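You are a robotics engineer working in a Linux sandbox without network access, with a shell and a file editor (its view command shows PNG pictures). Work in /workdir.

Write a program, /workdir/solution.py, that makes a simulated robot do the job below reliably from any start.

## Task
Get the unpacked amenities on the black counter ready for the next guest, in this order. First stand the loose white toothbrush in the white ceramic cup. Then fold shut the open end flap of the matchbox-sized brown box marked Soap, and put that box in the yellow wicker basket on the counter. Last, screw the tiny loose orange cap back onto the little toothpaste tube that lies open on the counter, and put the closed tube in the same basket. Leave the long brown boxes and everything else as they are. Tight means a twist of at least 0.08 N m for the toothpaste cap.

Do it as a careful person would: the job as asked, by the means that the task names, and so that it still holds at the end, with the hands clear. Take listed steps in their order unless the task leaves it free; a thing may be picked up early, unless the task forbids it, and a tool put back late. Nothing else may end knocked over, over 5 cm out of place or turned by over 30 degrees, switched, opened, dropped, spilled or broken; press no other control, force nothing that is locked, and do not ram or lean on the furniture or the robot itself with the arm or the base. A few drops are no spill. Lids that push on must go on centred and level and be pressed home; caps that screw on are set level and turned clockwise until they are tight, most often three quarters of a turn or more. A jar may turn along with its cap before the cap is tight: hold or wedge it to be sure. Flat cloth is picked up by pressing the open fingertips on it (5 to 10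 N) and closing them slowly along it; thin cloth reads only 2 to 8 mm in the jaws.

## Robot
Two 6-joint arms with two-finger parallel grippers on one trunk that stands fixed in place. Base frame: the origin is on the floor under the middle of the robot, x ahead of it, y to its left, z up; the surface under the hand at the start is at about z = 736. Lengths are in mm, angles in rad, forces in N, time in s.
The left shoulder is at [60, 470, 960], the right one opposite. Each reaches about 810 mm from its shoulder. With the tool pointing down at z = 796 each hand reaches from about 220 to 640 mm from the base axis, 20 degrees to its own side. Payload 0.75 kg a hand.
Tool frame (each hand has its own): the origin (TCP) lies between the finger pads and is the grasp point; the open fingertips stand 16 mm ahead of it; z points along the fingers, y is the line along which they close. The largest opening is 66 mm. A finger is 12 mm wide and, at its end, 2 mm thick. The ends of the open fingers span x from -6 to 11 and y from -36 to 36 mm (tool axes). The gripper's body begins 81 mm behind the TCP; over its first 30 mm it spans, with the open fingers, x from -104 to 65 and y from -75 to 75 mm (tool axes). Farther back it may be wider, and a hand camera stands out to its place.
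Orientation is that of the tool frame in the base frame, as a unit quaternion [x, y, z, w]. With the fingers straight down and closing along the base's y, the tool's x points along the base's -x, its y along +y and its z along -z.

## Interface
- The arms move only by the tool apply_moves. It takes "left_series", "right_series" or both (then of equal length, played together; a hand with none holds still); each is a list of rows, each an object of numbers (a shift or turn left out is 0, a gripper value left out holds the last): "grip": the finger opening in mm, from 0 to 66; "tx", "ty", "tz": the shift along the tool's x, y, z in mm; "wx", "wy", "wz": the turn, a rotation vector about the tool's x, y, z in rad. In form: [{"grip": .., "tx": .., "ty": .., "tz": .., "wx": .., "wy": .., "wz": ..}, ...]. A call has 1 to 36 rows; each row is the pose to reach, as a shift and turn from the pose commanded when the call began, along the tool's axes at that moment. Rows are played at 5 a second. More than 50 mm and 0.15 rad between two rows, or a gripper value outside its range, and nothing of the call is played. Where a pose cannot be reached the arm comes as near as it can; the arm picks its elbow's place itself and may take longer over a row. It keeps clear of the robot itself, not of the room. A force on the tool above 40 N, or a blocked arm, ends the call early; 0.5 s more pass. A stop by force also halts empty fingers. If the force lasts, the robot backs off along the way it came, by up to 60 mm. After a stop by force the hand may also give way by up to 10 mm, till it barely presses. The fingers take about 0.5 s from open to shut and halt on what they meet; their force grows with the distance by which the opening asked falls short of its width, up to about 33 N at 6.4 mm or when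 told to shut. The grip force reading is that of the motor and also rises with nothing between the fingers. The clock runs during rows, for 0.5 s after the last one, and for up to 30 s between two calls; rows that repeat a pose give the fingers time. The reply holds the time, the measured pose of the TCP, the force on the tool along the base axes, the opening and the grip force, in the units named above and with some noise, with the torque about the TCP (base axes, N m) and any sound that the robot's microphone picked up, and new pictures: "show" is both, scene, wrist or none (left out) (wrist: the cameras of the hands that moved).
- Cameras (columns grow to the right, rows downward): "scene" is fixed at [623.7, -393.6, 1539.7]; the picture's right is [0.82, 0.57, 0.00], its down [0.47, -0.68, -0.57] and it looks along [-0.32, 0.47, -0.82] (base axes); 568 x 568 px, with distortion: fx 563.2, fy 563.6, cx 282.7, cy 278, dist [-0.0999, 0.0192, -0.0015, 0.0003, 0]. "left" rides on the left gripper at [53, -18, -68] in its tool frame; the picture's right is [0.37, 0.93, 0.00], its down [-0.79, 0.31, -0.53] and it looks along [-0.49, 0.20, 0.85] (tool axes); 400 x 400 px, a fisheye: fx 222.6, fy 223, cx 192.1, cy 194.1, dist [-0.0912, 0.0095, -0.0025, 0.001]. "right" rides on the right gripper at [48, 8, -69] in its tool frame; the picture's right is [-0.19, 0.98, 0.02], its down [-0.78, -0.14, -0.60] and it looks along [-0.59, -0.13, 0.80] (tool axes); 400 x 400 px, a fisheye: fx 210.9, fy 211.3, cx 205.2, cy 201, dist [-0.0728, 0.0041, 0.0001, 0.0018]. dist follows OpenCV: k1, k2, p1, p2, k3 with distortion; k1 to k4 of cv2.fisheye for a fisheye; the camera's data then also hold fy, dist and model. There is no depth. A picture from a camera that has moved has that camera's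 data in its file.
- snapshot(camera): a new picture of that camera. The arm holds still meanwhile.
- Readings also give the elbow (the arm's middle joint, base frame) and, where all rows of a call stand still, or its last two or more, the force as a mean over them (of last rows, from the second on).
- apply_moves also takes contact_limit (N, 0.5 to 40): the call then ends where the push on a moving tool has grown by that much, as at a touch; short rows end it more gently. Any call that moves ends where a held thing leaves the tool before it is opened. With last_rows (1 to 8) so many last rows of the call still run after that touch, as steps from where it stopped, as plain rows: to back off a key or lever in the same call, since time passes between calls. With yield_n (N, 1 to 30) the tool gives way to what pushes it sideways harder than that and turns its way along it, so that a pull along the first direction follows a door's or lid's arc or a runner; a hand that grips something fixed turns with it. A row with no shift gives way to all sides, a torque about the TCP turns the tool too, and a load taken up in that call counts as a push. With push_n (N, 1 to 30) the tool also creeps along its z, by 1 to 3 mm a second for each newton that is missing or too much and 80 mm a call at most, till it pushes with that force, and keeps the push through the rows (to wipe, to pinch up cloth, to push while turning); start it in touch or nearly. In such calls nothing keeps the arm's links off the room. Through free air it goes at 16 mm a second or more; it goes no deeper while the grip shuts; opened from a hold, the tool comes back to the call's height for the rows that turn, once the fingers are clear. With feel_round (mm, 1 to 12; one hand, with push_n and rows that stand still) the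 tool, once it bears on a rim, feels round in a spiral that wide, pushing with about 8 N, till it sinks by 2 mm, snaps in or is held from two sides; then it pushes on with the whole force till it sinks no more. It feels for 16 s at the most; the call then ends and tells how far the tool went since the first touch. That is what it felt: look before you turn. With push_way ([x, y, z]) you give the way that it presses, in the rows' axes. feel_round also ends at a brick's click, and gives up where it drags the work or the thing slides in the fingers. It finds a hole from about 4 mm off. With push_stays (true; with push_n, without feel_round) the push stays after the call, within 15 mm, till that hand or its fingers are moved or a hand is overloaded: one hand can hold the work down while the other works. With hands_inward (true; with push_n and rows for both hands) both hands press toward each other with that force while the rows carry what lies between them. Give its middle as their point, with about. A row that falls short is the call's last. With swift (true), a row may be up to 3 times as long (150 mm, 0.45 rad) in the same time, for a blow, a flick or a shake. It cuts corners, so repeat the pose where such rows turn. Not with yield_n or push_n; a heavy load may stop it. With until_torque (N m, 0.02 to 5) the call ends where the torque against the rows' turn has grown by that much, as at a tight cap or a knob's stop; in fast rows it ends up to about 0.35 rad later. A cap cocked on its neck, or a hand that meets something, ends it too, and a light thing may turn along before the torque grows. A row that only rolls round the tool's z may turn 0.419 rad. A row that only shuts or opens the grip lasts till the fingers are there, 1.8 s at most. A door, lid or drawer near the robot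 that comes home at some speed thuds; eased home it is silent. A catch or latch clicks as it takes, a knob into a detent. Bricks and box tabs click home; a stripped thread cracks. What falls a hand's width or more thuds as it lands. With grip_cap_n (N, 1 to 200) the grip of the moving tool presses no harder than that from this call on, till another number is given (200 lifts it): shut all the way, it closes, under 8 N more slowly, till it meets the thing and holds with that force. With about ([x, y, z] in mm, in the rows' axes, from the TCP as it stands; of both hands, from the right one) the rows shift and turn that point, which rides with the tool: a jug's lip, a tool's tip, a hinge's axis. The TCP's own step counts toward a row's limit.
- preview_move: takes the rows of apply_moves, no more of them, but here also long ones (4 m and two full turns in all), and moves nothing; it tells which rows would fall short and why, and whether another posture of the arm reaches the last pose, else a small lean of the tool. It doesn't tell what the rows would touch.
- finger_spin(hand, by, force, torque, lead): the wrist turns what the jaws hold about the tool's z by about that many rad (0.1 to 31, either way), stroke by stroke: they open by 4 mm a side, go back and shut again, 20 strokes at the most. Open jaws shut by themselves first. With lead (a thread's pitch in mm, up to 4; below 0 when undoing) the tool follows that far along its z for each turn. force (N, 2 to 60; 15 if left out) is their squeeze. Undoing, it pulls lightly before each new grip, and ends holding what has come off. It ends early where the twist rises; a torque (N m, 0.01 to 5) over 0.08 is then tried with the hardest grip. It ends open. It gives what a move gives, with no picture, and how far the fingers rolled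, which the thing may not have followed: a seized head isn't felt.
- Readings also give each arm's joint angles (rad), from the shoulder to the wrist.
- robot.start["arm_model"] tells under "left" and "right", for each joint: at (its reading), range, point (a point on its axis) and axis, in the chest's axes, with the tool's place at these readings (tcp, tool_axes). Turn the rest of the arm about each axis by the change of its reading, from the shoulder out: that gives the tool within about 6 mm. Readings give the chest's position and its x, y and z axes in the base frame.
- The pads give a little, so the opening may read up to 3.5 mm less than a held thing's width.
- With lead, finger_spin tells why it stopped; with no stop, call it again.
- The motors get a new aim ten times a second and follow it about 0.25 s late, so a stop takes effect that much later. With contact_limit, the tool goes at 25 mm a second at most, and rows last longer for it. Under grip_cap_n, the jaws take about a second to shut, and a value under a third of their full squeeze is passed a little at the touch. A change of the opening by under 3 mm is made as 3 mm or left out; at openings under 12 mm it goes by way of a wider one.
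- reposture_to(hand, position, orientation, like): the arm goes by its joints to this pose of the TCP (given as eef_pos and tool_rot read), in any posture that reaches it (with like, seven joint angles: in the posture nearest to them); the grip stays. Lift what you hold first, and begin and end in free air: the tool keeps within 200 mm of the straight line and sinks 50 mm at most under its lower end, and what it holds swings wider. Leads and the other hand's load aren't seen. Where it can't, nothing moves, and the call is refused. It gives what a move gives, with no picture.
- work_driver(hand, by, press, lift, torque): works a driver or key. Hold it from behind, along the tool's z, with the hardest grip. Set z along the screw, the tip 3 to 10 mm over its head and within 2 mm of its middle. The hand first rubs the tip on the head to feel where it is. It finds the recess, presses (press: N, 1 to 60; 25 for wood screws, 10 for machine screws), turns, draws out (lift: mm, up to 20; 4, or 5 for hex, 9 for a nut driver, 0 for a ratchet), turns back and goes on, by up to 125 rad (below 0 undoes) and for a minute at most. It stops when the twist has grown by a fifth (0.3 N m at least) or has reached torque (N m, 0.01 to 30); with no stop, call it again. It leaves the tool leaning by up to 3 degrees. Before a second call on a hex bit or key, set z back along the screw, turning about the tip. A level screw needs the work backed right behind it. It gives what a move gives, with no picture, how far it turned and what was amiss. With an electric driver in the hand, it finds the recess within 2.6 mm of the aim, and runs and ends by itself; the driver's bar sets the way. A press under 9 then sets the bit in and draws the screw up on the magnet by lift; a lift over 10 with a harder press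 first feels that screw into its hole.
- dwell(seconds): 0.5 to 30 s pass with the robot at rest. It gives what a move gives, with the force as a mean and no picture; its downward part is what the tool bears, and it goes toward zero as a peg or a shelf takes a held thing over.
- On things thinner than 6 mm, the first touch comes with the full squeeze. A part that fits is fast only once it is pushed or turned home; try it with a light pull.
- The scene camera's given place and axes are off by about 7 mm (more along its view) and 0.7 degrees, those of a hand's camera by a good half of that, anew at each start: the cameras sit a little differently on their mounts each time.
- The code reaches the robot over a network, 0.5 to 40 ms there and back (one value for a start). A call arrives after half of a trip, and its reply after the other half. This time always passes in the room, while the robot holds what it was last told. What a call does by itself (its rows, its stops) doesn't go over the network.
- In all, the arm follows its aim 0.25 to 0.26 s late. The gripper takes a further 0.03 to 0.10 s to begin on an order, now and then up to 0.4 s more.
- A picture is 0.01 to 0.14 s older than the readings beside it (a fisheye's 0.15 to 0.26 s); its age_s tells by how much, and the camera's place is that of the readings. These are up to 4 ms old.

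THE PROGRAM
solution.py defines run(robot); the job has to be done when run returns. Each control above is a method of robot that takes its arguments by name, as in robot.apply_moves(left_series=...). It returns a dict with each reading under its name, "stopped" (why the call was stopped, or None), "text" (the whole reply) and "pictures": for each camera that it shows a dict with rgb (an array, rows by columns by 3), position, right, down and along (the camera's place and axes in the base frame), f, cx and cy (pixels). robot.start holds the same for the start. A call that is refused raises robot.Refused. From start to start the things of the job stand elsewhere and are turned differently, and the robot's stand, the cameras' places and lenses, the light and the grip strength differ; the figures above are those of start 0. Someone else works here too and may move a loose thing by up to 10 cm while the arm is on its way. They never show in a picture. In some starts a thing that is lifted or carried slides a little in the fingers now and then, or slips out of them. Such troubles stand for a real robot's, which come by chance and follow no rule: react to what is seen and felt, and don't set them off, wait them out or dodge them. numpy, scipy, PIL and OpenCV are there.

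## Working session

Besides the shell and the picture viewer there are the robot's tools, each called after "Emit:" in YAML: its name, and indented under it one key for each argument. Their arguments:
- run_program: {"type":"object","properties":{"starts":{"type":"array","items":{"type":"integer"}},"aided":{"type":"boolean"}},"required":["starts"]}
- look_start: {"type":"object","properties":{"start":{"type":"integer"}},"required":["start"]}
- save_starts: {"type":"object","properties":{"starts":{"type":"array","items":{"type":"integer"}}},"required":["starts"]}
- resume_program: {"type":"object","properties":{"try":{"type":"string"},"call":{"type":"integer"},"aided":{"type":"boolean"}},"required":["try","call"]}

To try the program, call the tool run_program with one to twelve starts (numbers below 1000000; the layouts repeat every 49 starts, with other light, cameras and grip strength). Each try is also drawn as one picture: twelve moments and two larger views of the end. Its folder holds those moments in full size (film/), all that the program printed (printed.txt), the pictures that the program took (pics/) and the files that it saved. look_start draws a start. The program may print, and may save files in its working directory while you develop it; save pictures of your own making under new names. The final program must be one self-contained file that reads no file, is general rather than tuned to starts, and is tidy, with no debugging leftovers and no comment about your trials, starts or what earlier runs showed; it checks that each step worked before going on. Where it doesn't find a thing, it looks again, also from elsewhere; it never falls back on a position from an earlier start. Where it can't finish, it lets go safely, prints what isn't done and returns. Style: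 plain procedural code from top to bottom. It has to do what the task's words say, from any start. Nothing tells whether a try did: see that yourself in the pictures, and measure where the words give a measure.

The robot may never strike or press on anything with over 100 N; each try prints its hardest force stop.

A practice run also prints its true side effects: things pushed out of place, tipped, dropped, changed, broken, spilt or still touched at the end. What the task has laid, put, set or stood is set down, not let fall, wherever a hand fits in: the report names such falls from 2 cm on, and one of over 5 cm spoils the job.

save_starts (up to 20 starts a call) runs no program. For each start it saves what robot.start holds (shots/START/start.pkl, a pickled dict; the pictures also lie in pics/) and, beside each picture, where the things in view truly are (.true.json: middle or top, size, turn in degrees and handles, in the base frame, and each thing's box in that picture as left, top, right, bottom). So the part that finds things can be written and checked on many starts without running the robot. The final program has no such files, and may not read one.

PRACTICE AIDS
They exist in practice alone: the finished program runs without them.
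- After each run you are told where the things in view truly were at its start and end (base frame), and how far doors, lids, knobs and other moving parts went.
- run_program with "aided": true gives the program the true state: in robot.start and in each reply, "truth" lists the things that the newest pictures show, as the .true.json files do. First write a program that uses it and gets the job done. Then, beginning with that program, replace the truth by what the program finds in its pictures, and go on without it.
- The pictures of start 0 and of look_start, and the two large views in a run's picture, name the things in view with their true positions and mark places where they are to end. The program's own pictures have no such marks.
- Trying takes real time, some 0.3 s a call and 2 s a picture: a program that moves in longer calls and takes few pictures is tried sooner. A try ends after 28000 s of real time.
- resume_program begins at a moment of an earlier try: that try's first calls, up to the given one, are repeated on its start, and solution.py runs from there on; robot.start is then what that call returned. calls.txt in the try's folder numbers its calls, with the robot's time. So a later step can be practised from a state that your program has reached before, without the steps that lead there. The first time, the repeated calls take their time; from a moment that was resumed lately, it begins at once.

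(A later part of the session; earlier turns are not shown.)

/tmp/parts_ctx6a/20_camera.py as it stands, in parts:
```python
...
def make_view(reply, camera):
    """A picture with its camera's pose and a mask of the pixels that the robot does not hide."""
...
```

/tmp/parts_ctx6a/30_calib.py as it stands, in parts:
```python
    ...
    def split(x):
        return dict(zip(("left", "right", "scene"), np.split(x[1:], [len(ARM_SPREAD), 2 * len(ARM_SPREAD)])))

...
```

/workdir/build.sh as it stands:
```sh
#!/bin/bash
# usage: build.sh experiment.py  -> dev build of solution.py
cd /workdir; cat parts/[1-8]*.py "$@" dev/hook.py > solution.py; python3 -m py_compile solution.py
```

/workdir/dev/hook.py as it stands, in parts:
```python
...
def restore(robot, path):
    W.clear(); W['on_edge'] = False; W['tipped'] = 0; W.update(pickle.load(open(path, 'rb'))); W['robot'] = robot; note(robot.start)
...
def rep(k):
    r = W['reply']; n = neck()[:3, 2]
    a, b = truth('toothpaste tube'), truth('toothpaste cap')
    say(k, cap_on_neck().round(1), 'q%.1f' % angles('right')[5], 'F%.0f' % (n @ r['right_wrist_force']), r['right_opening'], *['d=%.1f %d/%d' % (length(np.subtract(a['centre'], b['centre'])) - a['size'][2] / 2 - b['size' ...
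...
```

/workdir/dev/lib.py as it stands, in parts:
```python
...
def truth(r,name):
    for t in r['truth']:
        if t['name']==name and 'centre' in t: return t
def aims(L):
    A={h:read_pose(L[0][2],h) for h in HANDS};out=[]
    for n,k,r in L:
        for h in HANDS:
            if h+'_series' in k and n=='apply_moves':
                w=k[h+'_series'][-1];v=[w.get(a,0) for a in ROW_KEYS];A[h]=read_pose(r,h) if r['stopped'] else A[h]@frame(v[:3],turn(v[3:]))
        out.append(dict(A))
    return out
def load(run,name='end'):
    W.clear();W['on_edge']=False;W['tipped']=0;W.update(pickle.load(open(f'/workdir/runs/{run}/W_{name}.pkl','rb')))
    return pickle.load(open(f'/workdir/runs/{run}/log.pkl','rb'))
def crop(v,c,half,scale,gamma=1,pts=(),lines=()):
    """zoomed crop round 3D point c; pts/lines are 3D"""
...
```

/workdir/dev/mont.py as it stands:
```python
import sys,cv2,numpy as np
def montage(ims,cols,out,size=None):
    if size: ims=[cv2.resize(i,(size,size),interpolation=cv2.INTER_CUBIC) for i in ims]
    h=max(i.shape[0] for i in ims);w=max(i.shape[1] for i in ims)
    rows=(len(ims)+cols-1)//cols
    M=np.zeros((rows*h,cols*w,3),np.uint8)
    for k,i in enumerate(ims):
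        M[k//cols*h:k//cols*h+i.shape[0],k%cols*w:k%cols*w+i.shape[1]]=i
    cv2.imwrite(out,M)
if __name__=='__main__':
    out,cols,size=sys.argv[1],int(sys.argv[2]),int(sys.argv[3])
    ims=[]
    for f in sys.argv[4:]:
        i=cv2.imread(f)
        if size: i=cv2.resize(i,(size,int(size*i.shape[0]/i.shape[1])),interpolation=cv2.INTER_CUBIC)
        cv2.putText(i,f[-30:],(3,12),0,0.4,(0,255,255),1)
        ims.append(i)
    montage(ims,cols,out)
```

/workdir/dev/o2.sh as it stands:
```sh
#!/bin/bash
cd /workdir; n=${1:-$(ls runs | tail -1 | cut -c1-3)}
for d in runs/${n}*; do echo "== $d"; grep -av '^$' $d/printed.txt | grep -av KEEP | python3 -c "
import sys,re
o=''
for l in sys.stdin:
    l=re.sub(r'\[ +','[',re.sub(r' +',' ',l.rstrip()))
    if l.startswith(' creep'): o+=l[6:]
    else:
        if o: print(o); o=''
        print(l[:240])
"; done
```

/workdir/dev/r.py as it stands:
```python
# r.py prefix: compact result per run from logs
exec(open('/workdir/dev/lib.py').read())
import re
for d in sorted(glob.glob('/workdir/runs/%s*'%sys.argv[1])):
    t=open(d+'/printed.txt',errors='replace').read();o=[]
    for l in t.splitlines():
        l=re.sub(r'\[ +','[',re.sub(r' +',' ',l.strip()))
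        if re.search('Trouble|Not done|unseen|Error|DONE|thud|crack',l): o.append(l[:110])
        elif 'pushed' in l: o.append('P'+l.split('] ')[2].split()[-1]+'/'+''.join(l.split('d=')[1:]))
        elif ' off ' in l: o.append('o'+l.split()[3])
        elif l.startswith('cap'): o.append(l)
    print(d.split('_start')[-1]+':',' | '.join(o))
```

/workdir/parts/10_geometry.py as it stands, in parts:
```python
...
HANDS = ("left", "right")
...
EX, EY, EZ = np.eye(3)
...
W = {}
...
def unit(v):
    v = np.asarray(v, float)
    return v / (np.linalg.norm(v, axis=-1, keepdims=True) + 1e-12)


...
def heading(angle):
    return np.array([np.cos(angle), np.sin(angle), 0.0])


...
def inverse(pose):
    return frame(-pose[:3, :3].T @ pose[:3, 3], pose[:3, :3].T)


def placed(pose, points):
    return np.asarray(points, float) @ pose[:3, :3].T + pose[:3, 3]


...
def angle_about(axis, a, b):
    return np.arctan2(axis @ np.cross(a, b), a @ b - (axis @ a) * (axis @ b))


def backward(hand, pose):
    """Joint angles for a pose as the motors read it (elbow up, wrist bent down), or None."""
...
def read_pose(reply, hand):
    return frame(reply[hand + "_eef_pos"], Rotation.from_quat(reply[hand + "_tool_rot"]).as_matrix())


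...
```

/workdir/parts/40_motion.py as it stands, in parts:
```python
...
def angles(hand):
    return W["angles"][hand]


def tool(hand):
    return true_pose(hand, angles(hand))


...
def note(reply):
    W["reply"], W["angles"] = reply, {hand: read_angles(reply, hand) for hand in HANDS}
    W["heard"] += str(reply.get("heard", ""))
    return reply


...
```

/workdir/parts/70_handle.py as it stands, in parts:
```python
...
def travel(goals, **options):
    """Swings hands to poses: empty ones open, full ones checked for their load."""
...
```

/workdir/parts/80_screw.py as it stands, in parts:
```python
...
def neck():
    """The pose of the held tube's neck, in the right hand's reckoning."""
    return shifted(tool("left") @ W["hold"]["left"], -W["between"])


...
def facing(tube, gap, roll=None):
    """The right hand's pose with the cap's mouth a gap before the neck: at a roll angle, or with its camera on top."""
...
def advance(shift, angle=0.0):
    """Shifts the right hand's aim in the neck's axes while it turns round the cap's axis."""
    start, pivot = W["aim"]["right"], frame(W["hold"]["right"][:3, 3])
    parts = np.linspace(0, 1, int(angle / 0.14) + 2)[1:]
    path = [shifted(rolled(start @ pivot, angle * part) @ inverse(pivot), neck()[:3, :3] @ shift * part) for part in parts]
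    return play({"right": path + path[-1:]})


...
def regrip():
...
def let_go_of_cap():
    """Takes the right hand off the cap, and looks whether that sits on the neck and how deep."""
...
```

Emit:
run_program:
  starts: [49,50,51,52,53]
  aided: true

```text
start 49: the program ran to its end; ended at 575 s after 240 calls; force stops 0; side effects: none; picture: runs/048_start49/film.png
truly, at the start (base frame, mm): toothbrush middle [408.0, -126.0, 743.0], turned -18.0 degrees; toothbrush cup top [565.0, -154.0, 742.0], turned -86.0 degrees; right end flap middle [313.0, 146.0, 757.0], turned to 121.2 degrees (shut 0.0, open 165.0); soap box middle [317.0, 179.0, 744.0], turned -97.0 degrees; counter basket middle [539.0, 101.0, 771.0], turned 82.0 degrees; toothpaste tube middle [339.0, -27.0, 743.0], turned 4.0 degrees; toothpaste cap middle [310.0, -42.0, 742.0], turned -67.0 degrees; toothbrush cup middle [565.0, -154.0, 786.0], turned -86.0 degrees; left end flap middle [320.0, 205.0, 744.0], turned to -0.0 degrees (shut 0.0, open 165.0); left end flap middle [647.0, -86.0, 742.0], turned to -0.0 degrees (shut 0.0, open 165.0); comb box middle [651.0, -182.0, 742.0], turned 92.0 degrees; shampoo bottle cap middle [585.0, 262.0, 804.0], turned -46.0 degrees
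truly, at the end (base frame, mm): toothbrush middle [408.0, -126.0, 743.0], turned -18.0 degrees; toothbrush cup top [565.0, -154.0, 742.0], turned -86.0 degrees; right end flap middle [313.0, 146.0, 757.0], turned to 121.2 degrees (shut 0.0, open 165.0); soap box middle [317.0, 179.0, 744.0], turned -97.0 degrees; counter basket middle [539.0, 101.0, 771.0], turned 82.0 degrees; toothpaste tube middle [529.0, 129.0, 750.0], turned 77.0 degrees; left end flap middle [320.0, 205.0, 744.0], turned to -0.0 degrees (shut 0.0, open 165.0); shampoo bottle cap middle [585.0, 262.0, 804.0], turned -46.0 degrees; toothbrush cup middle [565.0, -154.0, 786.0], turned -86.0 degrees; body wash bottle cap middle [595.0, 323.0, 804.0], turned -58.0 degrees; lotion bottle cap middle [576.0, 392.0, 804.0], turned -55.0 degrees; small shampoo bottle middle [585.0, 262.0, 772.0], turned -46.0 degrees; small body wash bottle middle [595.0, 323.0, 772.0], turned -58.0 degrees; toothpaste cap middle [560.0, 122.0, 750.0], turned -103.0 degrees; small steel bin middle [597.0, -411.0, 816.0], turned -86.0 degrees; small lotion bottle middle [576.0, 392.0, 772.0], turned -55.0 degrees
truly, parts that move: right end flap turns from 0 (shut) to 165 (open) degrees: 121.2 at the start, -0 to 121.2 on the way, 121.2 at the end; left end flap turns from 0 (shut) to 165 (open) degrees: -0 at the start, -0 to -0 on the way, -0 at the end; left end flap turns from 0 (shut) to 165 (open) degrees: -0 at the start, -0 to -0 on the way, -0 at the end; left end flap turns from 0 (shut) to 165 (open) degrees: -0 at the start, -0 to -0 on the way, -0 at the end; spray bottle trigger turns from 0 (shut) to 20 (open) degrees: -0 at the start, -0 to -0 on the way, -0 at the end; right end flap turns from 0 (shut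) to 165 (open) degrees: 121.2 at the start, 121.2 to 121.2 on the way, 121.2 at the end; right end flap turns from 0 (shut) to 165 (open) degrees: -0 at the start, -0 to -0 on the way, -0 at the end

start 50: the program ran to its end; ended at 724 s after 377 calls; force stops 0; side effects: none; picture: runs/048_start50/film.png
truly, at the start (base frame, mm): toothbrush middle [465.0, -211.0, 740.0], turned 110.0 degrees; toothbrush cup top [607.0, -216.0, 739.0], turned -106.0 degrees; right end flap middle [412.0, 102.0, 755.0], turned to 128.4 degrees (shut 0.0, open 165.0); soap box middle [409.0, 135.0, 741.0], turned -84.0 degrees; counter basket middle [589.0, 8.0, 768.0], turned -112.0 degrees; toothpaste tube middle [398.0, -69.0, 740.0], turned -3.0 degrees; toothpaste cap middle [354.0, -91.0, 739.0], turned -65.0 degrees; shampoo bottle cap middle [677.0, 184.0, 801.0], turned -137.0 degrees; body wash bottle cap middle [686.0, 247.0, 801.0], turned -37.0 degrees; small shampoo bottle middle [677.0, 184.0, 769.0], turned -137.0 degrees
truly, at the end (base frame, mm): toothbrush middle [465.0, -211.0, 740.0], turned 110.0 degrees; toothbrush cup top [607.0, -216.0, 739.0], turned -106.0 degrees; right end flap middle [412.0, 102.0, 755.0], turned to 128.4 degrees (shut 0.0, open 165.0); soap box middle [409.0, 135.0, 741.0], turned -84.0 degrees; counter basket middle [589.0, 8.0, 768.0], turned -112.0 degrees; toothpaste tube middle [577.0, 36.0, 747.0], turned 62.0 degrees; left end flap middle [406.0, 160.0, 741.0], turned to -0.0 degrees (shut 0.0, open 165.0); toothbrush cup middle [607.0, -216.0, 783.0], turned -106.0 degrees; top drawer middle [434.0, -319.0, 593.0], slid to 0.0 (shut 0.0, open 380.0); small steel bin middle [609.0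, -485.0, 825.0], turned -93.0 degrees; shampoo bottle cap middle [677.0, 184.0, 801.0], turned -137.0 degrees; body wash bottle cap middle [686.0, 247.0, 801.0], turned -37.0 degrees; lotion bottle cap middle [681.0, 328.0, 801.0], turned -33.0 degrees
truly, parts that move: right end flap turns from 0 (shut) to 165 (open) degrees: 128.4 at the start, 128.4 to 128.4 on the way, 128.4 at the end; right end flap turns from 0 (shut) to 165 (open) degrees: 128.4 at the start, 128.4 to 128.4 on the way, 128.4 at the end; left end flap turns from 0 (shut) to 165 (open) degrees: -0 at the start, -0 to -0 on the way, -0 at the end; right end flap turns from 0 (shut) to 165 (open) degrees: -0 at the start, -0 to -0 on the way, -0 at the end; left end flap turns from 0 (shut) to 165 (open) degrees: -0 at the start, -0 to -0 on the way, -0 at the end; left end flap turns from 0 (shut) to 165 (open) degrees: -0 at the start, -0 to -0 on the way, -0 at the end; top drawer slides from 0 (shut) to 380 (open) mm: 0 at the start, 0 to 0 on the way, 0 at the end; middle drawer slides from 0 (shut) to 380 (open) mm: 0 at the start, 0 to 0 on the way, 0 at the end

start 51: the program ran to its end; ended at 454 s after 201 calls; force stops 0; side effects: none; picture: runs/048_start51/film.png
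truly, at the start (base frame, mm): toothbrush middle [438.0, -175.0, 735.0], turned 14.0 degrees; toothbrush cup top [645.0, -149.0, 735.0], turned -101.0 degrees; right end flap middle [395.0, 125.0, 750.0], turned to 122.0 degrees (shut 0.0, open 165.0); soap box middle [401.0, 158.0, 737.0], turned -100.0 degrees; counter basket middle [596.0, 70.0, 764.0], turned 95.0 degrees; toothpaste tube middle [428.0, -33.0, 736.0], turned 5.0 degrees; toothpaste cap middle [390.0, -53.0, 735.0], turned -104.0 degrees; toothbrush cup middle [645.0, -149.0, 779.0], turned -101.0 degrees; shampoo bottle cap middle [655.0, 253.0, 797.0], turned -92.0 degrees; body wash bottle cap middle [659.0, 332.0, 797.0], turned -84.0 degrees; lotion bottle cap middle [637.0, 397.0, 797.0], turned -71.0 degrees; small shampoo bottle middle [655.0, 253.0, 765.0], turned -92.0 degrees; small body wash bottle middle [659.0, 332.0, 765.0], turned -84.0 degrees
truly, at the end (base frame, mm): toothbrush middle [438.0, -176.0, 735.0], turned 15.0 degrees; toothbrush cup top [645.0, -149.0, 735.0], turned -101.0 degrees; right end flap middle [395.0, 125.0, 750.0], turned to 122.0 degrees (shut 0.0, open 165.0); soap box middle [401.0, 158.0, 737.0], turned -100.0 degrees; counter basket middle [596.0, 70.0, 764.0], turned 95.0 degrees; toothpaste tube middle [571.0, 85.0, 743.0], turned 17.0 degrees; left end flap middle [405.0, 183.0, 737.0], turned to -0.0 degrees (shut 0.0, open 165.0); shampoo bottle cap middle [655.0, 253.0, 797.0], turned -92.0 degrees; lotion bottle cap middle [637.0, 397.0, 797.0], turned -71.0 degrees; body wash bottle cap middle [659.0, 332.0, 797.0], turned -84.0 degrees; toothbrush cup middle [645.0, -149.0, 779.0], turned -101.0 degrees; toothpaste cap middle [581.0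, 54.0, 743.0], turned -163.0 degrees; small shampoo bottle middle [655.0, 253.0, 765.0], turned -92.0 degrees; small lotion bottle middle [637.0, 397.0, 765.0], turned -71.0 degrees; small body wash bottle middle [659.0, 332.0, 765.0], turned -84.0 degrees; top drawer middle [495.0, -272.0, 589.0], slid to 0.0 (shut 0.0, open 380.0)
truly, parts that move: right end flap turns from 0 (shut) to 165 (open) degrees: 122 at the start, 122 to 122 on the way, 122 at the end; left end flap turns from 0 (shut) to 165 (open) degrees: -0 at the start, -0 to -0 on the way, -0 at the end; right end flap turns from 0 (shut) to 165 (open) degrees: 122 at the start, 122 to 122 on the way, 122 at the end; right end flap turns from 0 (shut) to 165 (open) degrees: -0 at the start, -0 to -0 on the way, -0 at the end; top drawer slides from 0 (shut) to 380 (open) mm: 0 at the start, 0 to 0 on the way, 0 at the end; right cabinet door turns from 0 (shut) to 100 (open) degrees: 0 at the start, 0 to 0 on the way, 0 at the end; middle drawer slides from 0 (shut) to 380 (open) mm: 0 at the start, 0 to 0 on the way, 0 at the end; right end flap turns from 0 (shut) to 165 (open) degrees: -0 at the start, -0 to -0 on the way, -0 at the end

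start 52: the program ran to its end; ended at 494 s after 230 calls; force stops 0; side effects: none; picture: runs/048_start52/film.png
truly, at the start (base frame, mm): toothbrush middle [451.0, -185.0, 735.0], turned 15.0 degrees; toothbrush cup top [625.0, -279.0, 735.0], turned -79.0 degrees; right end flap middle [385.0, 44.0, 752.0], turned to 143.4 degrees (shut 0.0, open 165.0); soap box middle [394.0, 74.0, 737.0], turned -107.0 degrees; counter basket middle [572.0, -6.0, 764.0], turned -11.0 degrees; toothpaste tube middle [405.0, -120.0, 735.0], turned -1.0 degrees; toothpaste cap middle [366.0, -148.0, 734.0], turned -115.0 degrees; shampoo bottle cap middle [671.0, 139.0, 797.0], turned -146.0 degrees; lotion bottle cap middle [652.0, 283.0, 797.0], turned -54.0 degrees; body wash bottle cap middle [683.0, 218.0, 797.0], turned -125.0 degrees; toothbrush cup middle [625.0, -279.0, 779.0], turned -79.0 degrees; small shampoo bottle middle [671.0, 139.0, 765.0], turned -146.0 degrees; small lotion bottle middle [652.0, 283.0, 765.0], turned -54.0 degrees; small body wash bottle middle [683.0, 218.0, 765.0], turned -125.0 degrees; small steel bin middle [630.0, -528.0, 820.0], turned -91.0 degrees; comb box middle [708.0, -302.0, 735.0], turned 101.0 degrees
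truly, at the end (base frame, mm): toothbrush middle [456.0, -236.0, 735.0], turned 15.0 degrees; toothbrush cup top [625.0, -279.0, 735.0], turned -79.0 degrees; right end flap middle [385.0, 44.0, 752.0], turned to 143.4 degrees (shut 0.0, open 165.0); soap box middle [394.0, 74.0, 737.0], turned -107.0 degrees; counter basket middle [572.0, -6.0, 764.0], turned -11.0 degrees; toothpaste tube middle [543.0, 2.0, 742.0], turned 61.0 degrees; left end flap middle [401.0, 98.0, 736.0], turned to -0.0 degrees (shut 0.0, open 165.0); soap bar middle [394.0, 74.0, 736.0], turned -107.0 degrees; toothbrush cup middle [625.0, -279.0, 779.0], turned -79.0 degrees; lotion bottle cap middle [652.0, 283.0, 797.0], turned -54.0 degrees; small lotion bottle middle [652.0, 283.0, 765.0], turned -54.0 degrees; toothpaste cap middle [569.0, -12.0, 742.0], turned -119.0 degrees; body wash bottle cap middle [683.0, 218.0, 797.0], turned -125.0 degrees; shampoo bottle cap middle [671.0, 139.0, 797.0], turned -146.0 degrees
truly, parts that move: right end flap turns from 0 (shut) to 165 (open) degrees: 143.4 at the start, 143.4 to 143.4 on the way, 143.4 at the end; right end flap turns from 0 (shut) to 165 (open) degrees: 143.4 at the start, 143.4 to 143.4 on the way, 143.4 at the end; right end flap turns from 0 (shut) to 165 (open) degrees: -0 at the start, -0 to -0 on the way, -0 at the end; left end flap turns from 0 (shut) to 165 (open) degrees: -0 at the start, -0 to -0 on the way, -0 at the end; left end flap turns from 0 (shut) to 165 (open) degrees: -0 at the start, -0 to -0 on the way, -0 at the end; left end flap turns from 0 (shut) to 165 (open) degrees: -0 at the start, -0 to -0 on the way, -0 at the end; spray bottle trigger turns from 0 (shut) to 20 (open) degrees: -0 at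 the start, -0 to -0 on the way, -0 at the end; middle drawer slides from 0 (shut) to 380 (open) mm: 0 at the start, 0 to 0 on the way, 0 at the end

start 53: the program ran to its end; ended at 738 s after 335 calls; force stops 0; side effects: none; picture: runs/048_start53/film.png
truly, at the start (base frame, mm): toothbrush middle [344.0, -160.0, 734.0], turned 14.0 degrees; toothbrush cup top [556.0, -242.0, 734.0], turned -100.0 degrees; right end flap middle [369.0, 75.0, 751.0], turned to 146.7 degrees (shut 0.0, open 165.0); soap box middle [367.0, 105.0, 736.0], turned -86.0 degrees; counter basket middle [571.0, -43.0, 763.0], turned -2.0 degrees; toothpaste tube middle [358.0, -98.0, 734.0], turned -2.0 degrees; shampoo bottle cap middle [626.0, 159.0, 796.0], turned -127.0 degrees; lotion bottle cap middle [628.0, 284.0, 796.0], turned -123.0 degrees; small shampoo bottle middle [626.0, 159.0, 764.0], turned -127.0 degrees; body wash bottle cap middle [654.0, 227.0, 796.0], turned -71.0 degrees; toothpaste cap middle [318.0, -117.0, 733.0], turned -140.0 degrees; small lotion bottle middle [628.0, 284.0, 764.0], turned -123.0 degrees; small body wash bottle middle [654.0, 227.0, 764.0], turned -71.0 degrees; toothbrush cup middle [556.0, -242.0, 778.0], turned -100.0 degrees
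truly, at the end (base frame, mm): toothbrush middle [344.0, -160.0, 734.0], turned 14.0 degrees; toothbrush cup top [556.0, -242.0, 734.0], turned -100.0 degrees; right end flap middle [369.0, 75.0, 751.0], turned to 146.7 degrees (shut 0.0, open 165.0); soap box middle [367.0, 105.0, 736.0], turned -86.0 degrees; counter basket middle [571.0, -43.0, 763.0], turned -2.0 degrees; toothpaste tube middle [549.0, -23.0, 741.0], turned -60.0 degrees; left end flap middle [366.0, 131.0, 735.0], turned to -0.0 degrees (shut 0.0, open 165.0); soap bar middle [367.0, 105.0, 735.0], turned -86.0 degrees; toothbrush cup middle [556.0, -242.0, 778.0], turned -100.0 degrees; lotion bottle cap middle [628.0, 284.0, 796.0], turned -123.0 degrees; shampoo bottle cap middle [626.0, 159.0, 796.0], turned -127.0 degrees; toothpaste cap middle [522.0, -38.0, 741.0], turned 120.0 degrees; small lotion bottle middle [628.0, 284.0, 764.0], turned -123.0 degrees; body wash bottle cap middle [654.0, 227.0, 796.0], turned -71.0 degrees; small shampoo bottle middle [626.0, 159.0, 764.0], turned -127.0 degrees; small body wash bottle middle [654.0, 227.0, 764.0], turned -71.0 degrees
truly, parts that move: right end flap turns from 0 (shut) to 165 (open) degrees: 146.7 at the start, -0 to 146.7 on the way, 146.7 at the end; right end flap turns from 0 (shut) to 165 (open) degrees: 146.7 at the start, 146.7 to 146.7 on the way, 146.7 at the end; left end flap turns from 0 (shut) to 165 (open) degrees: -0 at the start, -0 to -0 on the way, -0 at the end; right end flap turns from 0 (shut) to 165 (open) degrees: -0 at the start, -0 to -0 on the way, -0 at the end; left end flap turns from 0 (shut) to 165 (open) degrees: -0 at the start, -0 to -0 on the way, -0 at the end; left end flap turns from 0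 (shut) to 165 (open) degrees: -0 at the start, -0 to -0 on the way, -0 at the end
```

```bash
cd /workdir && python3 dev/r.py 048
```

```text
49: cap 0 [0.92 0.72] | [51 t=155] Trouble injected cap [349. -16. 872.] | [52] {'heard': 'thud'} | [53 t=159] Trouble: injected | cap 2 [0.9 0.69] | cap 1 [0.73 0.93] | cap 0 [0.93 0.69] | P-2.6/-3.1 62/62 | o-3.7 | o-5.3 | o-5.8 | [240 t=575] DONE
50: cap 0 [0.87 0.72] | [52 t=155] Trouble injected cap [348. -17. 871.] | [53] {'heard': 'thud'} | [54 t=158] Trouble: injected | cap 1 [0.78 0.95] | cap 0 [0.93 0.84] | P0.9/-0.1 62/64 | P1./-0.6 62/64 | P0.9/-0.1 63/64 | P1.3/-0.1 64/65 | P0.9/-1.0 64/65 | P1.1/0.5 64/65 | P0.9/-0.1 64/65 | P0.9/1.2 64/65 | P0.8/0.5 64/65 | P-1.3/-1.9 64/65 | o-2.2 | o-4.2 | o-4.4 | o-4.5 | [377 t=724] DONE
51: cap 0 [0.94 0.8 ] | [61 t=180] Trouble injected cap [351. -21. 874.] | [62] {'heard': 'thud'} | [63 t=184] Trouble: injected | cap 0 [0.95 0.79] | P-2.8/-2.7 63/62 | o-3.6 | o-5.6 | o-5.9 | [201 t=454] DONE
52: cap 0 [0.88 0.74] | [57 t=166] Trouble injected cap [370. -152. 775.] | [59 t=169] Trouble: injected | cap 0 [0.94 0.79] | P0.4/0.4 62/62 | P-1.8/-1.9 62/63 | o-2.4 | o-4.2 | o-5.0 | o-5.0 | [230 t=494] DONE
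53: cap 0 [0.93 0.78] | [50 t=154] Trouble injected cap [351. -17. 865.] | [51] {'heard': 'thud'} | [52 t=157] Trouble: injected | cap 2 [0.91 0.75] | cap 1 [0.8 0.95] | cap 1 [0.84 0.93] | cap 0 [0.91 0.76] | P0.7/0.2 63/63 | P0.6/-0.3 63/63 | P0.4/0.2 63/64 | P0.4/0.2 63/64 | P-2.4/-3.4 64/64 | o-2.8 | o-4.6 | o-4.9 | [335 t=738] DONE
```

```bash
cd /workdir && for s in 50 53; do dev/o2.sh 048_start$s | grep -E 'pushed| off |^ T' | sed 's/ fit.*//' | cut -c1-110; done; python3 - <<'E'
exec(open('/workdir/dev/lib.py').read())
import re
for d in sorted(glob.glob('/workdir/runs/04[4578]*')+glob.glob('/workdir/runs/039*')):
    t=open(d+'/printed.txt').read();P=re.findall(r'pushed \[(.*?)\] \[(.*?)\]',t)
    w=pickle.load(open(d+'/W_end.pkl','rb'))
    if P: print(d.split('/')[-1],len(P),'%.2f'%w['scale'],re.findall(r'off (\S+).*d=(\S+)',t)[-1:],end=' ;')
E
```

```text
[150 t=391] pushed [0. 0.] [-0.7 0.4 0.9] q0.9 F16 9.6 d=-0.1 62/64
[163 t=407] pushed [-0.3 0.1] [-1. 0.1 1. ] q0.9 F16 9.6 d=-0.6 62/64
[178 t=425] pushed [0. -0.2] [-1.6 0.6 0.9] q0.9 F13 9.6 d=-0.1 63/64
[190 t=441] pushed [0.4 0.2] [0.2 0.4 1.3] q0.9 F14 9.6 d=-0.1 64/65
[204 t=458] pushed [-0.8 -0.1] [-1. 0.3 0.9] q0.9 F18 9.6 d=-1.0 64/65
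[225 t=489] pushed [0.8 -0.2] [1.3 0.1 1.1] q0.9 F17 9.6 d=0.5 64/65
[239 t=506] pushed [-0.3 0.4] [-0.3 0.6 0.9] q0.9 F18 9.6 d=-0.1 64/65
[253 t=523] pushed [-0.5 -0.4] [-0.7 0.2 0.9] q0.9 F19 9.6 d=1.2 64/65
[267 t=540] pushed [1.1 0.2] [1.2 -0.1 0.8] q0.9 F18 9.6 d=0.5 64/65
[281 t=558] pushed [-1.1 0.2] [-1. 0.2 -1.3] q0.9 F16 9.6 d=-1.9 64/65
 T1 T7 T7 T-5 T3
[290 t=571] off -2.2 [-3.7 -1.7 16. ] q0.7 F-12 25.6 d=-3.2 64/64
 T11 T-2 T-4 T13 T7 T14 T-8 T12 T-5 T11 T19 T19 T-1 T-4 T18
[314 t=607] off -4.2 [-3.4 -1.7 15.6] q0.7 F-11 26.4 d=-5.0 65/65
 T-6 T17 T17 T16 T5 T15 T27 T3 T3 T9 T5 T6 T17 T3 T8
[338 t=644] off -4.4 [-3.9 -2.3 13.7] q0.7 F-11 25.6 d=-5.5 67/67
 T1 T2 T0 T11 T4 T12 T10 T0 T3 T24 T21 T11 T8 T12 T0
[362 t=680] off -4.5 [-5.3 -1.5 12.5] q0.6 F-12 25.6 d=-6.2 70/70
[193 t=519] pushed [0. 0.] [-0.2 0.4 0.7] q0.8 F13 10.1 d=0.2 63/63
[209 t=538] pushed [-0.3 0.1] [-0.5 0.6 0.6] q0.8 F14 10.1 d=-0.3 63/63
[224 t=555] pushed [0. -0.2] [-0.4 -0.8 0.4] q0.8 F14 10.1 d=0.2 63/64
[239 t=573] pushed [0.4 0.2] [0.4 1. 0.4] q0.8 F8 10.1 d=0.2 63/64
[253 t=590] pushed [-0.8 -0.1] [-1. 0. -2.4] q0.8 F13 10.1 d=-3.4 64/64
 T5 T13 T-1 T-1 T2 T1
[263 t=604] off -2.8 [-4.6 -3.8 16.1] q0.7 F-7 25.9 d=-4.3 64/64
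 T-4 T-4 T20 T-4 T5 T13 T18 T6 T15 T0 T0 T1 T8 T0 T12
[287 t=640] off -4.6 [-3.4 -3.5 16.6] q0.7 F-8 25.9 d=-5.6 65/65
 T-2 T19 T4 T21 T13 T7 T2 T7 T19 T26 T6 T28
[308 t=672] off -4.9 [-2.8 -4.2 13.8] q0.6 F-8 25.9 d=-5.6 65/65
044_start0 2 1.06 [('-5.7', '-5.4')] ;044_start1 1 1.00 [('-4.8', '-5.0')] ;044_start17 1 1.01 [('-4.9', '-5.2')] ;044_start18 1 1.03 [('-5.3', '-5.2')] ;044_start2 1 1.09 [('-5.2', '-6.3')] ;044_start7 1 0.99 [('-5.0', '-5.0')] ;045_start0 1 1.08 [('-5.6', '-5.8')] ;045_start11 1 1.10 [('-5.4', '-5.8')] ;045_start3 1 0.97 [('-4.9', '-5.4')] ;045_start4 2 1.02 [('-5.4', '-6.1')] ;045_start6 4 0.97 [] ;045_start8 1 0.97 [('-4.8', '-5.5')] ;045_start9 1 1.05 [('-5.6', '-5.4')] ;047_start13 1 0.90 [('-5.4', '-5.8')] ;047_start14 1 1.11 [('-5.1', '-6.8')] ;047_start15 2 1.08 [('-5.3', '-5.8')] ;047_start19 2 1.10 [('-5.4', '-4.9')] ;047_start6 1 0.97 [('-4.6', '-5.4')] ;047_start61 1 1.05 [('-6.1', '-6.2')] ;048_start49 1 1.08 [('-5.8', '-4.9')] ;048_start50 10 0.96 [('-4.5', '-6.2')] ;048_start51 1 1.06 [('-5.9', '-6.3')] ;048_start52 2 0.96 [('-5.0', '-5.4')] ;048_start53 5 1.02 [('-4.9', '-5.6')] ;
```

```bash
cd /workdir && cat dev/tw.py; dev/o2.sh 048_start50 | grep -E '^ T' | sed 's/.* fit//' | cut -c1-130;  python3 - <<'E'
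exec(open('/workdir/dev/lib.py').read())
L=load('048_start50');A=aims(L)
for i in list(range(318,337))+list(range(343,360)):
    r=L[i][2];note(r)
    print(i,'%.2f'%angles('right')[5],'lag%d'%(1e3*(backward('right',A[i]['right'])[5]-angles('right')[5])),'T%d'%(-100*read_pose(r,'right')[:3,2]@r['right_wrist_torque']),(inverse(tool('right'))@neck())[:3,3].round(1),r['right_opening'],r['right_grasp_force'],r['left_opening'])
ims=[]
for i in (314,338,362):
    for c in HANDS:
        note(L[i][2]);v=make_view(L[i][2],c);ims.append(crop(v,placed(neck(),-10*EZ),70,1.18,.8))
montage(ims,6,'/tmp/a.png')
E
```

```text
exec(open('/workdir/dev/lib.py').read())
L=load(sys.argv[1]);A=aims(L)
for i in range(int(sys.argv[2]),int(sys.argv[3])+1):
    r=L[i][2];W['heard']='';note(r)
    if r['right_opening']>14: P=None;continue
    n=-read_pose(r,'right')[:3,2]
    if 'P' not in dir() or P is None: P=inverse(tool('left'))@tool('right')@frame((0.3,0,13));print()
    print(i,'q%.1f'%angles('right')[5],'T%.2f'%(n@r['right_wrist_torque']),r['left_opening'],r['right_opening'],r['right_grasp_force'],(inverse(tool('right'))@tool('left')@P)[:3,3].round(1))
 [-0.5 0.1 0.3 -0.3 -0.7 -0. 0. -0.9 0. 0. -0. -0. ] [-0.03 0.02] [0.85 0.54 0.95 0.89]
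 [0.7 -0.3 -0.3 0.4 0.6 0. -0. -2. 0. 0. 0. -0. ] [-0.01 0.02] [0.78 0.62 0.95 0.92]
 [-0.2 0.2 -0.6 -0.2 1.9 -0. -0. -0.2 0. 0. -0. -0. ] [-0.01 0.01] [0.81 0.6 0.94 0.95]
 [0.3 -0.1 0.1 -0.4 2.5 -0. 0. -0.1 0. 0. 0. -0. ] [-0.02 0. ] [0.76 0.61 0.94 0.95]
318 -2.84 lag-5 T13 [ 3.3 -0.2 13.8] 26.4 0.1 10.7
319 -2.84 lag-5 T-3 [ 3.4  0.2 14. ] 9.4 32.9 10.7
320 -2.44 lag0 T-6 [ 3.4 -0.8 13.9] 9.4 33.1 10.7
321 -2.04 lag1 T17 [ 2.9 -1.3 13.7] 9.4 33.5 10.7
322 -1.65 lag10 T17 [ 2.3 -1.5 13.7] 9.4 33.5 10.7
323 -1.25 lag4 T16 [ 1.6 -1.8 13.6] 9.4 33.4 10.7
324 -0.84 lag-6 T5 [ 1.1 -1.6 13.6] 9.4 33.2 10.7
325 -0.45 lag4 T15 [ 0.4 -1.  13.3] 9.4 32.6 10.7
326 -0.06 lag8 T27 [ 0.2 -0.8 13. ] 9.6 33.1 10.7
327 0.34 lag-2 T3 [-0.3 -0.1 13.1] 9.5 33.0 10.7
328 0.73 lag5 T3 [-0.8  0.7 13. ] 9.5 32.8 10.7
329 1.13 lag5 T9 [-0.7  1.3 12.9] 9.5 33.6 10.7
330 1.53 lag2 T5 [ 0.6  1.7 12.7] 9.6 33.3 10.7
331 1.93 lag8 T6 [ 2.1  1.6 12.4] 9.6 33.1 10.7
332 2.33 lag8 T17 [ 3.6  1.  12.3] 9.5 32.8 10.7
333 2.74 lag4 T3 [ 2.6  0.5 12. ] 9.5 33.9 10.7
334 2.90 lag5 T8 [ 2.   0.2 11.9] 9.6 32.5 10.7
335 2.92 lag-11 T-3 [ 2.  -1.2 11.1] 25.6 0.0 10.7
336 2.92 lag-2 T-8 [ 2.7  1.3 30.7] 25.6 0.1 10.7
343 -2.85 lag-4 T-5 [ 3.2 -0.1 13.4] 9.5 32.9 10.7
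344 -2.46 lag6 T1 [ 3.  -0.6 13.3] 9.5 33.1 10.7
345 -2.05 lag5 T2 [ 2.8 -0.9 13.2] 9.4 33.0 10.7
346 -1.66 lag7 T0 [ 2.6 -0.8 13.1] 9.4 32.8 10.7
347 -1.25 lag4 T11 [ 2.6 -0.6 13. ] 9.5 33.0 10.7
348 -0.85 lag4 T4 [ 2.4 -0.6 12.9] 9.6 32.7 10.7
349 -0.46 lag2 T12 [ 2.6 -0.  12.7] 9.5 32.8 10.7
350 -0.07 lag9 T10 [ 3.   0.  12.2] 9.6 33.1 10.7
351 0.34 lag-1 T0 [ 2.4  0.2 12.1] 9.6 33.1 10.7
352 0.73 lag4 T3 [ 1.5  0.4 12. ] 9.5 32.8 10.7
353 1.12 lag15 T24 [ 1.6  0.9 11.9] 9.5 33.2 10.7
354 1.52 lag8 T21 [ 3.   0.8 11.5] 9.6 32.9 10.7
355 1.93 lag9 T11 [ 3.4  1.  11.3] 9.6 32.8 10.7
356 2.33 lag8 T8 [ 4.4  0.1 11. ] 9.5 32.6 10.7
357 2.73 lag10 T12 [ 2.8 -0.6 10.6] 9.5 32.6 10.7
358 2.91 lag0 T0 [ 2.1 -0.6 10.8] 9.6 32.7 10.5
359 2.92 lag-2 T6 [ 0.3 -1.  10.1] 25.6 0.1 10.5
```

View /tmp/a.png

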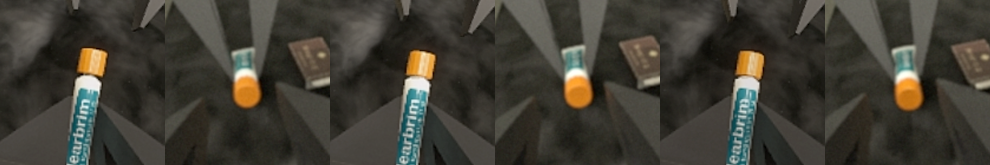

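```bash
cd /workdir && cat > dev/rot.py <<'E'
# rot.py prefixes: true turn of the cap on the tube at each look
exec(open('/workdir/dev/lib.py').read())
import re
def spin(r):
    a,b=truth(r,'toothpaste tube'),truth(r,'toothpaste cap')
    if not(a and b): return np.nan
    note(r);z=neck()[:3,2];z=unit([*unit(z[:2])*np.sin(np.radians(b['tilt'])),np.cos(np.radians(b['tilt']))])
    X=[unit(heading(np.radians(t['yaw']))-EZ*(heading(np.radians(t['yaw']))@z)/z[2]) for t in (a,b)]
    return np.degrees(-angle_about(z,*X))%360
if __name__=='__main__':
  for g in sys.argv[1:]:
    for d in sorted(glob.glob('/workdir/runs/%s*'%g)):
        run=d.split('/')[-1];L=load(run);t=open(d+'/printed.txt').read()
        print(run,'%.2f'%W['scale'],'grip %d'%max(r['right_grasp_force'] for _,_,r in L),*['%s:%.0f'%(o,spin(L[int(i)][2])) for i,o in re.findall(r'\[(\d+) t=\d+\] off (\S+)',t)],'|',*re.findall(r'T(-?\d+)',t)[-7:])
E
python3 dev/rot.py 044 045 047 048
```

```text
044_start0 1.06 grip 33 -3.7:318 -5.7:291 -5.1:10 -5.3:10 -5.3:10 -5.4:9 -5.4:9 -5.7:8 |
044_start1 1.00 grip 31 -2.6:316 -4.2:286 -5.0:81 -4.9:82 -4.8:82 |
044_start11 1.09 grip 33 |
044_start17 1.01 grip 29 -2.5:325 -4.1:295 -4.9:99 -4.9:101 |
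044_start18 1.03 grip 33 -3.2:15 -4.9:345 -5.3:9 |
044_start2 1.09 grip 33 -2.9:298 -4.7:266 -5.2:357 |
044_start61 1.08 grip 32 |
044_start7 0.99 grip 23 -3.4:313 -5.0:282 -5.0:305 |
045_start0 1.08 grip 34 -3.4:318 -5.3:289 -5.6:7 | 3 1 5 30 7 31 37
045_start11 1.10 grip 33 -3.3:21 -5.2:349 -5.4:36 | 1 0 17 9 23 26 23
045_start3 0.97 grip 33 -2.7:2 -4.1:332 -4.9:165 | -2 -4 16 17 21 29 28
045_start4 1.02 grip 33 -3.2:35 -4.8:2 -5.4:73 | 29 18 17 31 7 11 32
045_start6 0.97 grip 33 | -1 -2 -1 -6 -6
045_start61 1.04 grip 32 |
045_start8 0.97 grip 33 -2.3:330 -4.0:301 -4.8:113 | 11 -1 19 31 31 9 29
045_start9 1.05 grip 33 -2.3:348 -4.3:318 -5.6:149 | 0 -1 6 34 17 27 20
047_start13 0.90 grip 33 -2.6:330 -4.5:300 -5.4:134 | 17 12 13 0 6 31 26
047_start14 1.11 grip 33 -2.5:316 -4.1:286 -5.1:64 | 0 0 10 14 28 28 22
047_start15 1.08 grip 33 -2.5:274 -4.4:242 -5.3:82 | 16 3 8 27 17 20 23
047_start19 1.10 grip 26 -3.6:335 -5.3:305 -5.4:316 | 10 11 1 23 9 24 21
047_start6 0.97 grip 33 -2.0:291 -3.8:260 -4.6:99 -4.6:99 | 17 8 6 29 17 23 29
047_start61 1.05 grip 32 -3.3:276 -5.2:246 -6.1:337 | 10 21 9 17 23 10 23
048_start49 1.08 grip 22 -3.7:84 -5.3:54 -5.8:127 | -3 8 28 23 14 12 31
048_start50 0.96 grip 33 -2.2:267 -4.2:234 -4.4:27 -4.5:28 | 3 24 21 11 8 12 0
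048_start51 1.06 grip 33 -3.6:182 -5.6:151 -5.9:241 | 9 31 7 20 12 3 32
048_start52 0.96 grip 29 -2.4:349 -4.2:319 -5.0:145 -5.0:146 | 14 11 9 28 27 10 25
048_start53 1.02 grip 29 -2.8:130 -4.6:101 -4.9:158 | 7 2 7 19 26 6 28
```

```bash
cd /workdir && grep -l finger_spin exp/*.py | tail -1 | xargs cat; grep -a KEEP runs/048_start50/printed.txt; cat > exp/e35.py <<'E'
def run(robot):
    restore(robot, '/workdir/runs/048_start50/W_s4.pkl')
    bring_together_ = W['between']
    travel({"right": facing(neck(), 60)})
    let_go_of_cap(); rep('off %.1f' % W['depth'])
    for torque in (0.09, 0.13):
        regrip()
        r = robot.finger_spin(hand='right', by=1.0, force=40, torque=torque); note(r); W['aim']['right'] = read_pose(r, 'right')
        print([l[:300] for l in r['text'].splitlines() if not l.startswith(('left_', 'right_', 'chest', 'time', 'truth'))], r['right_wrist_torque'])
        let_go_of_cap(); rep('off %.1f' % W['depth'])
    regrip()
    for k in range(14):
        advance(0 * EZ, 0.06)
        print(' T%d' % (-100 * read_pose(W["reply"], "right")[:3, 2] @ W["reply"]["right_wrist_torque"]), end='')
    let_go_of_cap(); rep('off %.1f' % W['depth'])
E
./build.sh exp/e35.py
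```

```text
def run(robot):
    restore(robot, '/workdir/runs/008_start0/W_end.pkl')
    z = W['counter']; r = np.radians
    W['X'] = X = {}
    R = tool('right') @ frame([1.8, -0.3, 0])
    for d in (6, 10, 13, 16, 19):
        slide('right', R @ frame(EZ * d), step=2, free=d < 8)
        if d < 8: settle('right', R @ frame(EZ * d), .5)
        X['d%d' % d] = look('left'); say(d, (inverse(R) @ tool('right'))[:3, 3], state('right'), state('left'), tc())
    X['r'] = look('right')
    for k in range(2):
        W['reply'] = robot.finger_spin(hand='right', by=4, force=15, torque=0.1, lead=1.5)
        say(W['reply']['text'][:300])
        W['aim']['right'] = read_pose(W['reply'], 'right')
        X['s%d' % k] = look('left'); say((inverse(R) @ tool('right'))[:3, 3], angles('right'), state('right'), state('left'), tc())
        X['sr%d' % k] = look('right')
[12 t=39] KEEP s0
[365 t=690] KEEP s1
[377 t=724] KEEP s2
[377 t=724] KEEP end
```

Emit:
resume_program:
  try: "048_start50"
  call: 364
  aided: true

```text
start 50: the program crashed; ended at 687 s after 0 calls; force stops 0; side effects: toothpaste is still touched; picture: runs/049_start50/film.png
truly, at the start (base frame, mm): toothbrush middle [465.0, -211.0, 740.0], turned 110.0 degrees; toothbrush cup top [607.0, -216.0, 739.0], turned -106.0 degrees; right end flap middle [412.0, 102.0, 755.0], turned to 128.4 degrees (shut 0.0, open 165.0); soap box middle [409.0, 135.0, 741.0], turned -84.0 degrees; counter basket middle [589.0, 8.0, 768.0], turned -112.0 degrees; toothpaste tube middle [398.0, -69.0, 740.0], turned -3.0 degrees; toothpaste cap middle [354.0, -91.0, 739.0], turned -65.0 degrees; shampoo bottle cap middle [677.0, 184.0, 801.0], turned -137.0 degrees; body wash bottle cap middle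 [686.0, 247.0, 801.0], turned -37.0 degrees; small shampoo bottle middle [677.0, 184.0, 769.0], turned -137.0 degrees
truly, at the end (base frame, mm): toothbrush middle [465.0, -211.0, 740.0], turned 110.0 degrees; toothbrush cup top [607.0, -216.0, 739.0], turned -106.0 degrees; right end flap middle [412.0, 102.0, 755.0], turned to 128.4 degrees (shut 0.0, open 165.0); soap box middle [409.0, 135.0, 741.0], turned -84.0 degrees; counter basket middle [589.0, 8.0, 768.0], turned -112.0 degrees; toothpaste tube middle [346.0, 56.0, 831.0], turned 1.0 degrees; toothpaste cap middle [346.0, 29.0, 841.0], turned -9.0 degrees; shampoo bottle cap middle [677.0, 184.0, 801.0], turned -137.0 degrees; small shampoo bottle middle [677.0, 184.0, 769.0], turned -137.0 degrees; toothbrush cup middle [607.0, -216.0, 783.0], turned -106.0 degrees; body wash bottle cap middle [686.0, 247.0, 801.0], turned -37.0 degrees; small body wash bottle middle [686.0, 247.0, 769.0], turned -37.0 degrees; lotion bottle cap middle [681.0, 328.0, 801.0], turned -33.0 degrees; small lotion bottle middle [681.0, 328.0, 769.0], turned -33.0 degrees
truly, parts that move: right end flap turns from 0 (shut) to 165 (open) degrees: 128.4 at the start, 128.4 to 128.4 on the way, 128.4 at the end
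Traceback (most recent call last):
  File "solution.py", line 1731, in run
    _run(Spy(robot))
    ~~~~^^^^^^^^^^^^
  File "solution.py", line 1685, in run
    restore(robot, '/workdir/runs/048_start50/W_s4.pkl')
    ~~~~~~~^^^^^^^^^^^^^^^^^^^^^^^^^^^^^^^^^^^^^^^^^^^^^
  File "solution.py", line 1727, in restore
    W.clear(); W['on_edge'] = False; W['tipped'] = 0; W.update(pickle.load(open(path, 'rb'))); W['robot'] = robot; note(robot.start)
                                                                           ~~~~^^^^^^^^^^^^
FileNotFoundError: [Errno 2] No such file or directory: '/workdir/runs/048_start50/W_s4.pkl'

Traceback (most recent call last):
  File "solution.py", line 1736, in run
    keep('end')
    ~~~~^^^^^^^
  File "solution.py", line 1725, in keep
    say('KEEP', name)
    ~~~^^^^^^^^^^^^^^
  File "solution.py", line 1716, in say
    print('[%d t=%.0f]' % (W['robot'].n, W['reply'].get('time_s', -1)), *a)
                           ~^^^^^^^^^
KeyError: 'robot'
```

```bash
cd /workdir && dev/o2.sh 049 | grep -v '^ fit' | sed 's/ fit.*//'; python3 dev/rot.py 049
```

```text
== runs/049_start50
Traceback (most recent call last):
 File "solution.py", line 1731, in run
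 _run(Spy(robot))
 ~~~~^^^^^^^^^^^^
 File "solution.py", line 1685, in run
 restore(robot, '/workdir/runs/048_start50/W_s4.pkl')
 ~~~~~~~^^^^^^^^^^^^^^^^^^^^^^^^^^^^^^^^^^^^^^^^^^^^^
 File "solution.py", line 1727, in restore
 W.clear(); W['on_edge'] = False; W['tipped'] = 0; W.update(pickle.load(open(path, 'rb'))); W['robot'] = robot; note(robot.start)
 ~~~~^^^^^^^^^^^^
FileNotFoundError: [Errno 2] No such file or directory: '/workdir/runs/048_start50/W_s4.pkl'
Traceback (most recent call last):
 File "solution.py", line 1736, in run
 keep('end')
 ~~~~^^^^^^^
 File "solution.py", line 1725, in keep
 File "solution.py", line 1716, in say
 print('[%d t=%.0f]' % (W['robot'].n, W['reply'].get('time_s', -1)), *a)
 ~^^^^^^^^^
KeyError: 'robot'Traceback (most recent call last):
  File "/workdir/dev/rot.py", line 14, in <module>
    print(run,'%.2f'%W['scale'],'grip %d'%max(r['right_grasp_force'] for _,_,r in L),*['%s:%.0f'%(o,spin(L[int(i)][2])) for i,o in re.findall(r'\[(\d+) t=\d+\] off (\S+)',t)],'|',*re.findall(r'T(-?\d+)',t)[-7:])
                     ~^^^^^^^^^
KeyError: 'scale'
```

```bash
cd /workdir && sed -i "s#restore(robot, '/workdir/runs/048_start50/W_s4.pkl')#resume_at(robot, '048_start50', 's1')#" exp/e35.py && ./build.sh exp/e35.py
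```

```text
(no output)
```

Emit:
resume_program:
  try: "048_start50"
  call: 364
  aided: true

```text
start 50: the program ran to its end; ended at 792 s after 49 calls; force stops 0; side effects: toothpaste is still touched; picture: runs/050_start50/film.png
truly, at the start (base frame, mm): toothbrush middle [465.0, -211.0, 740.0], turned 110.0 degrees; toothbrush cup top [607.0, -216.0, 739.0], turned -106.0 degrees; right end flap middle [412.0, 102.0, 755.0], turned to 128.4 degrees (shut 0.0, open 165.0); soap box middle [409.0, 135.0, 741.0], turned -84.0 degrees; counter basket middle [589.0, 8.0, 768.0], turned -112.0 degrees; toothpaste tube middle [398.0, -69.0, 740.0], turned -3.0 degrees; toothpaste cap middle [354.0, -91.0, 739.0], turned -65.0 degrees; shampoo bottle cap middle [677.0, 184.0, 801.0], turned -137.0 degrees; body wash bottle cap middle [686.0, 247.0, 801.0], turned -37.0 degrees; small shampoo bottle middle [677.0, 184.0, 769.0], turned -137.0 degrees
truly, at the end (base frame, mm): toothbrush middle [465.0, -211.0, 740.0], turned 110.0 degrees; toothbrush cup top [607.0, -216.0, 739.0], turned -106.0 degrees; right end flap middle [412.0, 102.0, 755.0], turned to 128.4 degrees (shut 0.0, open 165.0); soap box middle [409.0, 135.0, 741.0], turned -84.0 degrees; counter basket middle [589.0, 8.0, 768.0], turned -112.0 degrees; toothpaste tube middle [346.0, 56.0, 831.0], turned 1.0 degrees; toothpaste cap middle [346.0, 28.0, 841.0], turned -9.0 degrees; toothbrush cup middle [607.0, -216.0, 783.0], turned -106.0 degrees; shampoo bottle cap middle [677.0, 184.0, 801.0], turned -137.0 degrees; small shampoo bottle middle [677.0, 184.0, 769.0], turned -137.0 degrees; body wash bottle cap middle [686.0, 247.0, 801.0], turned -37.0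 degrees; small body wash bottle middle [686.0, 247.0, 769.0], turned -37.0 degrees; left end flap middle [694.0, -172.0, 739.0], turned to -0.0 degrees (shut 0.0, open 165.0); lotion bottle cap middle [681.0, 328.0, 801.0], turned -33.0 degrees; small lotion bottle middle [681.0, 328.0, 769.0], turned -33.0 degrees; comb box middle [689.0, -268.0, 739.0], turned 87.0 degrees
truly, parts that move: right end flap turns from 0 (shut) to 165 (open) degrees: 128.4 at the start, 128.4 to 128.4 on the way, 128.4 at the end; left end flap turns from 0 (shut) to 165 (open) degrees: -0 at the start, -0 to -0 on the way, -0 at the end
```

```bash
cd /workdir && dev/o2.sh 050 | grep -v '^ fit' | sed 's/ fit.*//' | head -20; python3 dev/rot.py 050
```

```text
== runs/050_start50
[6 t=699] off -4.5 [2.6 -0.5 12.4] q0.6 F12 25.6 d=-6.2 70/70
 [12] {'stopped': 'the twist at the wrist rose to the torque asked for', 'fingers
['fingers rolled: 0.506', 'strokes: 2', 'stopped: the twist at the wrist rose to the torque asked for'] [0.04, -0.01, 0.19]
[16 t=728] off -4.4 [-5.2 -0. 13.3] q0.6 F-13 25.6 d=-5.3 70/70
 [22] {'stopped': 'the twist at the wrist rose to the torque asked for', 'fingers
['fingers rolled: 0.332', 'strokes: 2', 'stopped: the twist at the wrist rose to the torque asked for'] [0.33, 0.08, 0.22]
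[26 t=763] off -4.4 [-4.6 0.4 13.3] q0.6 F-12 25.5 d=-5.3 70/70
 T26 T28 T7 T25 T10 T27 T14 T1 T21 T9 T22 T6 T26 T0
[49 t=792] off -4.4 [-4.3 0.6 13.4] q0.6 F-12 26.5 d=-5.3 70/70
050_start50 0.96 grip 33 -4.5:28 -4.4:28 -4.4:28 -4.4:28 | 1 21 9 22 6 26 0
```

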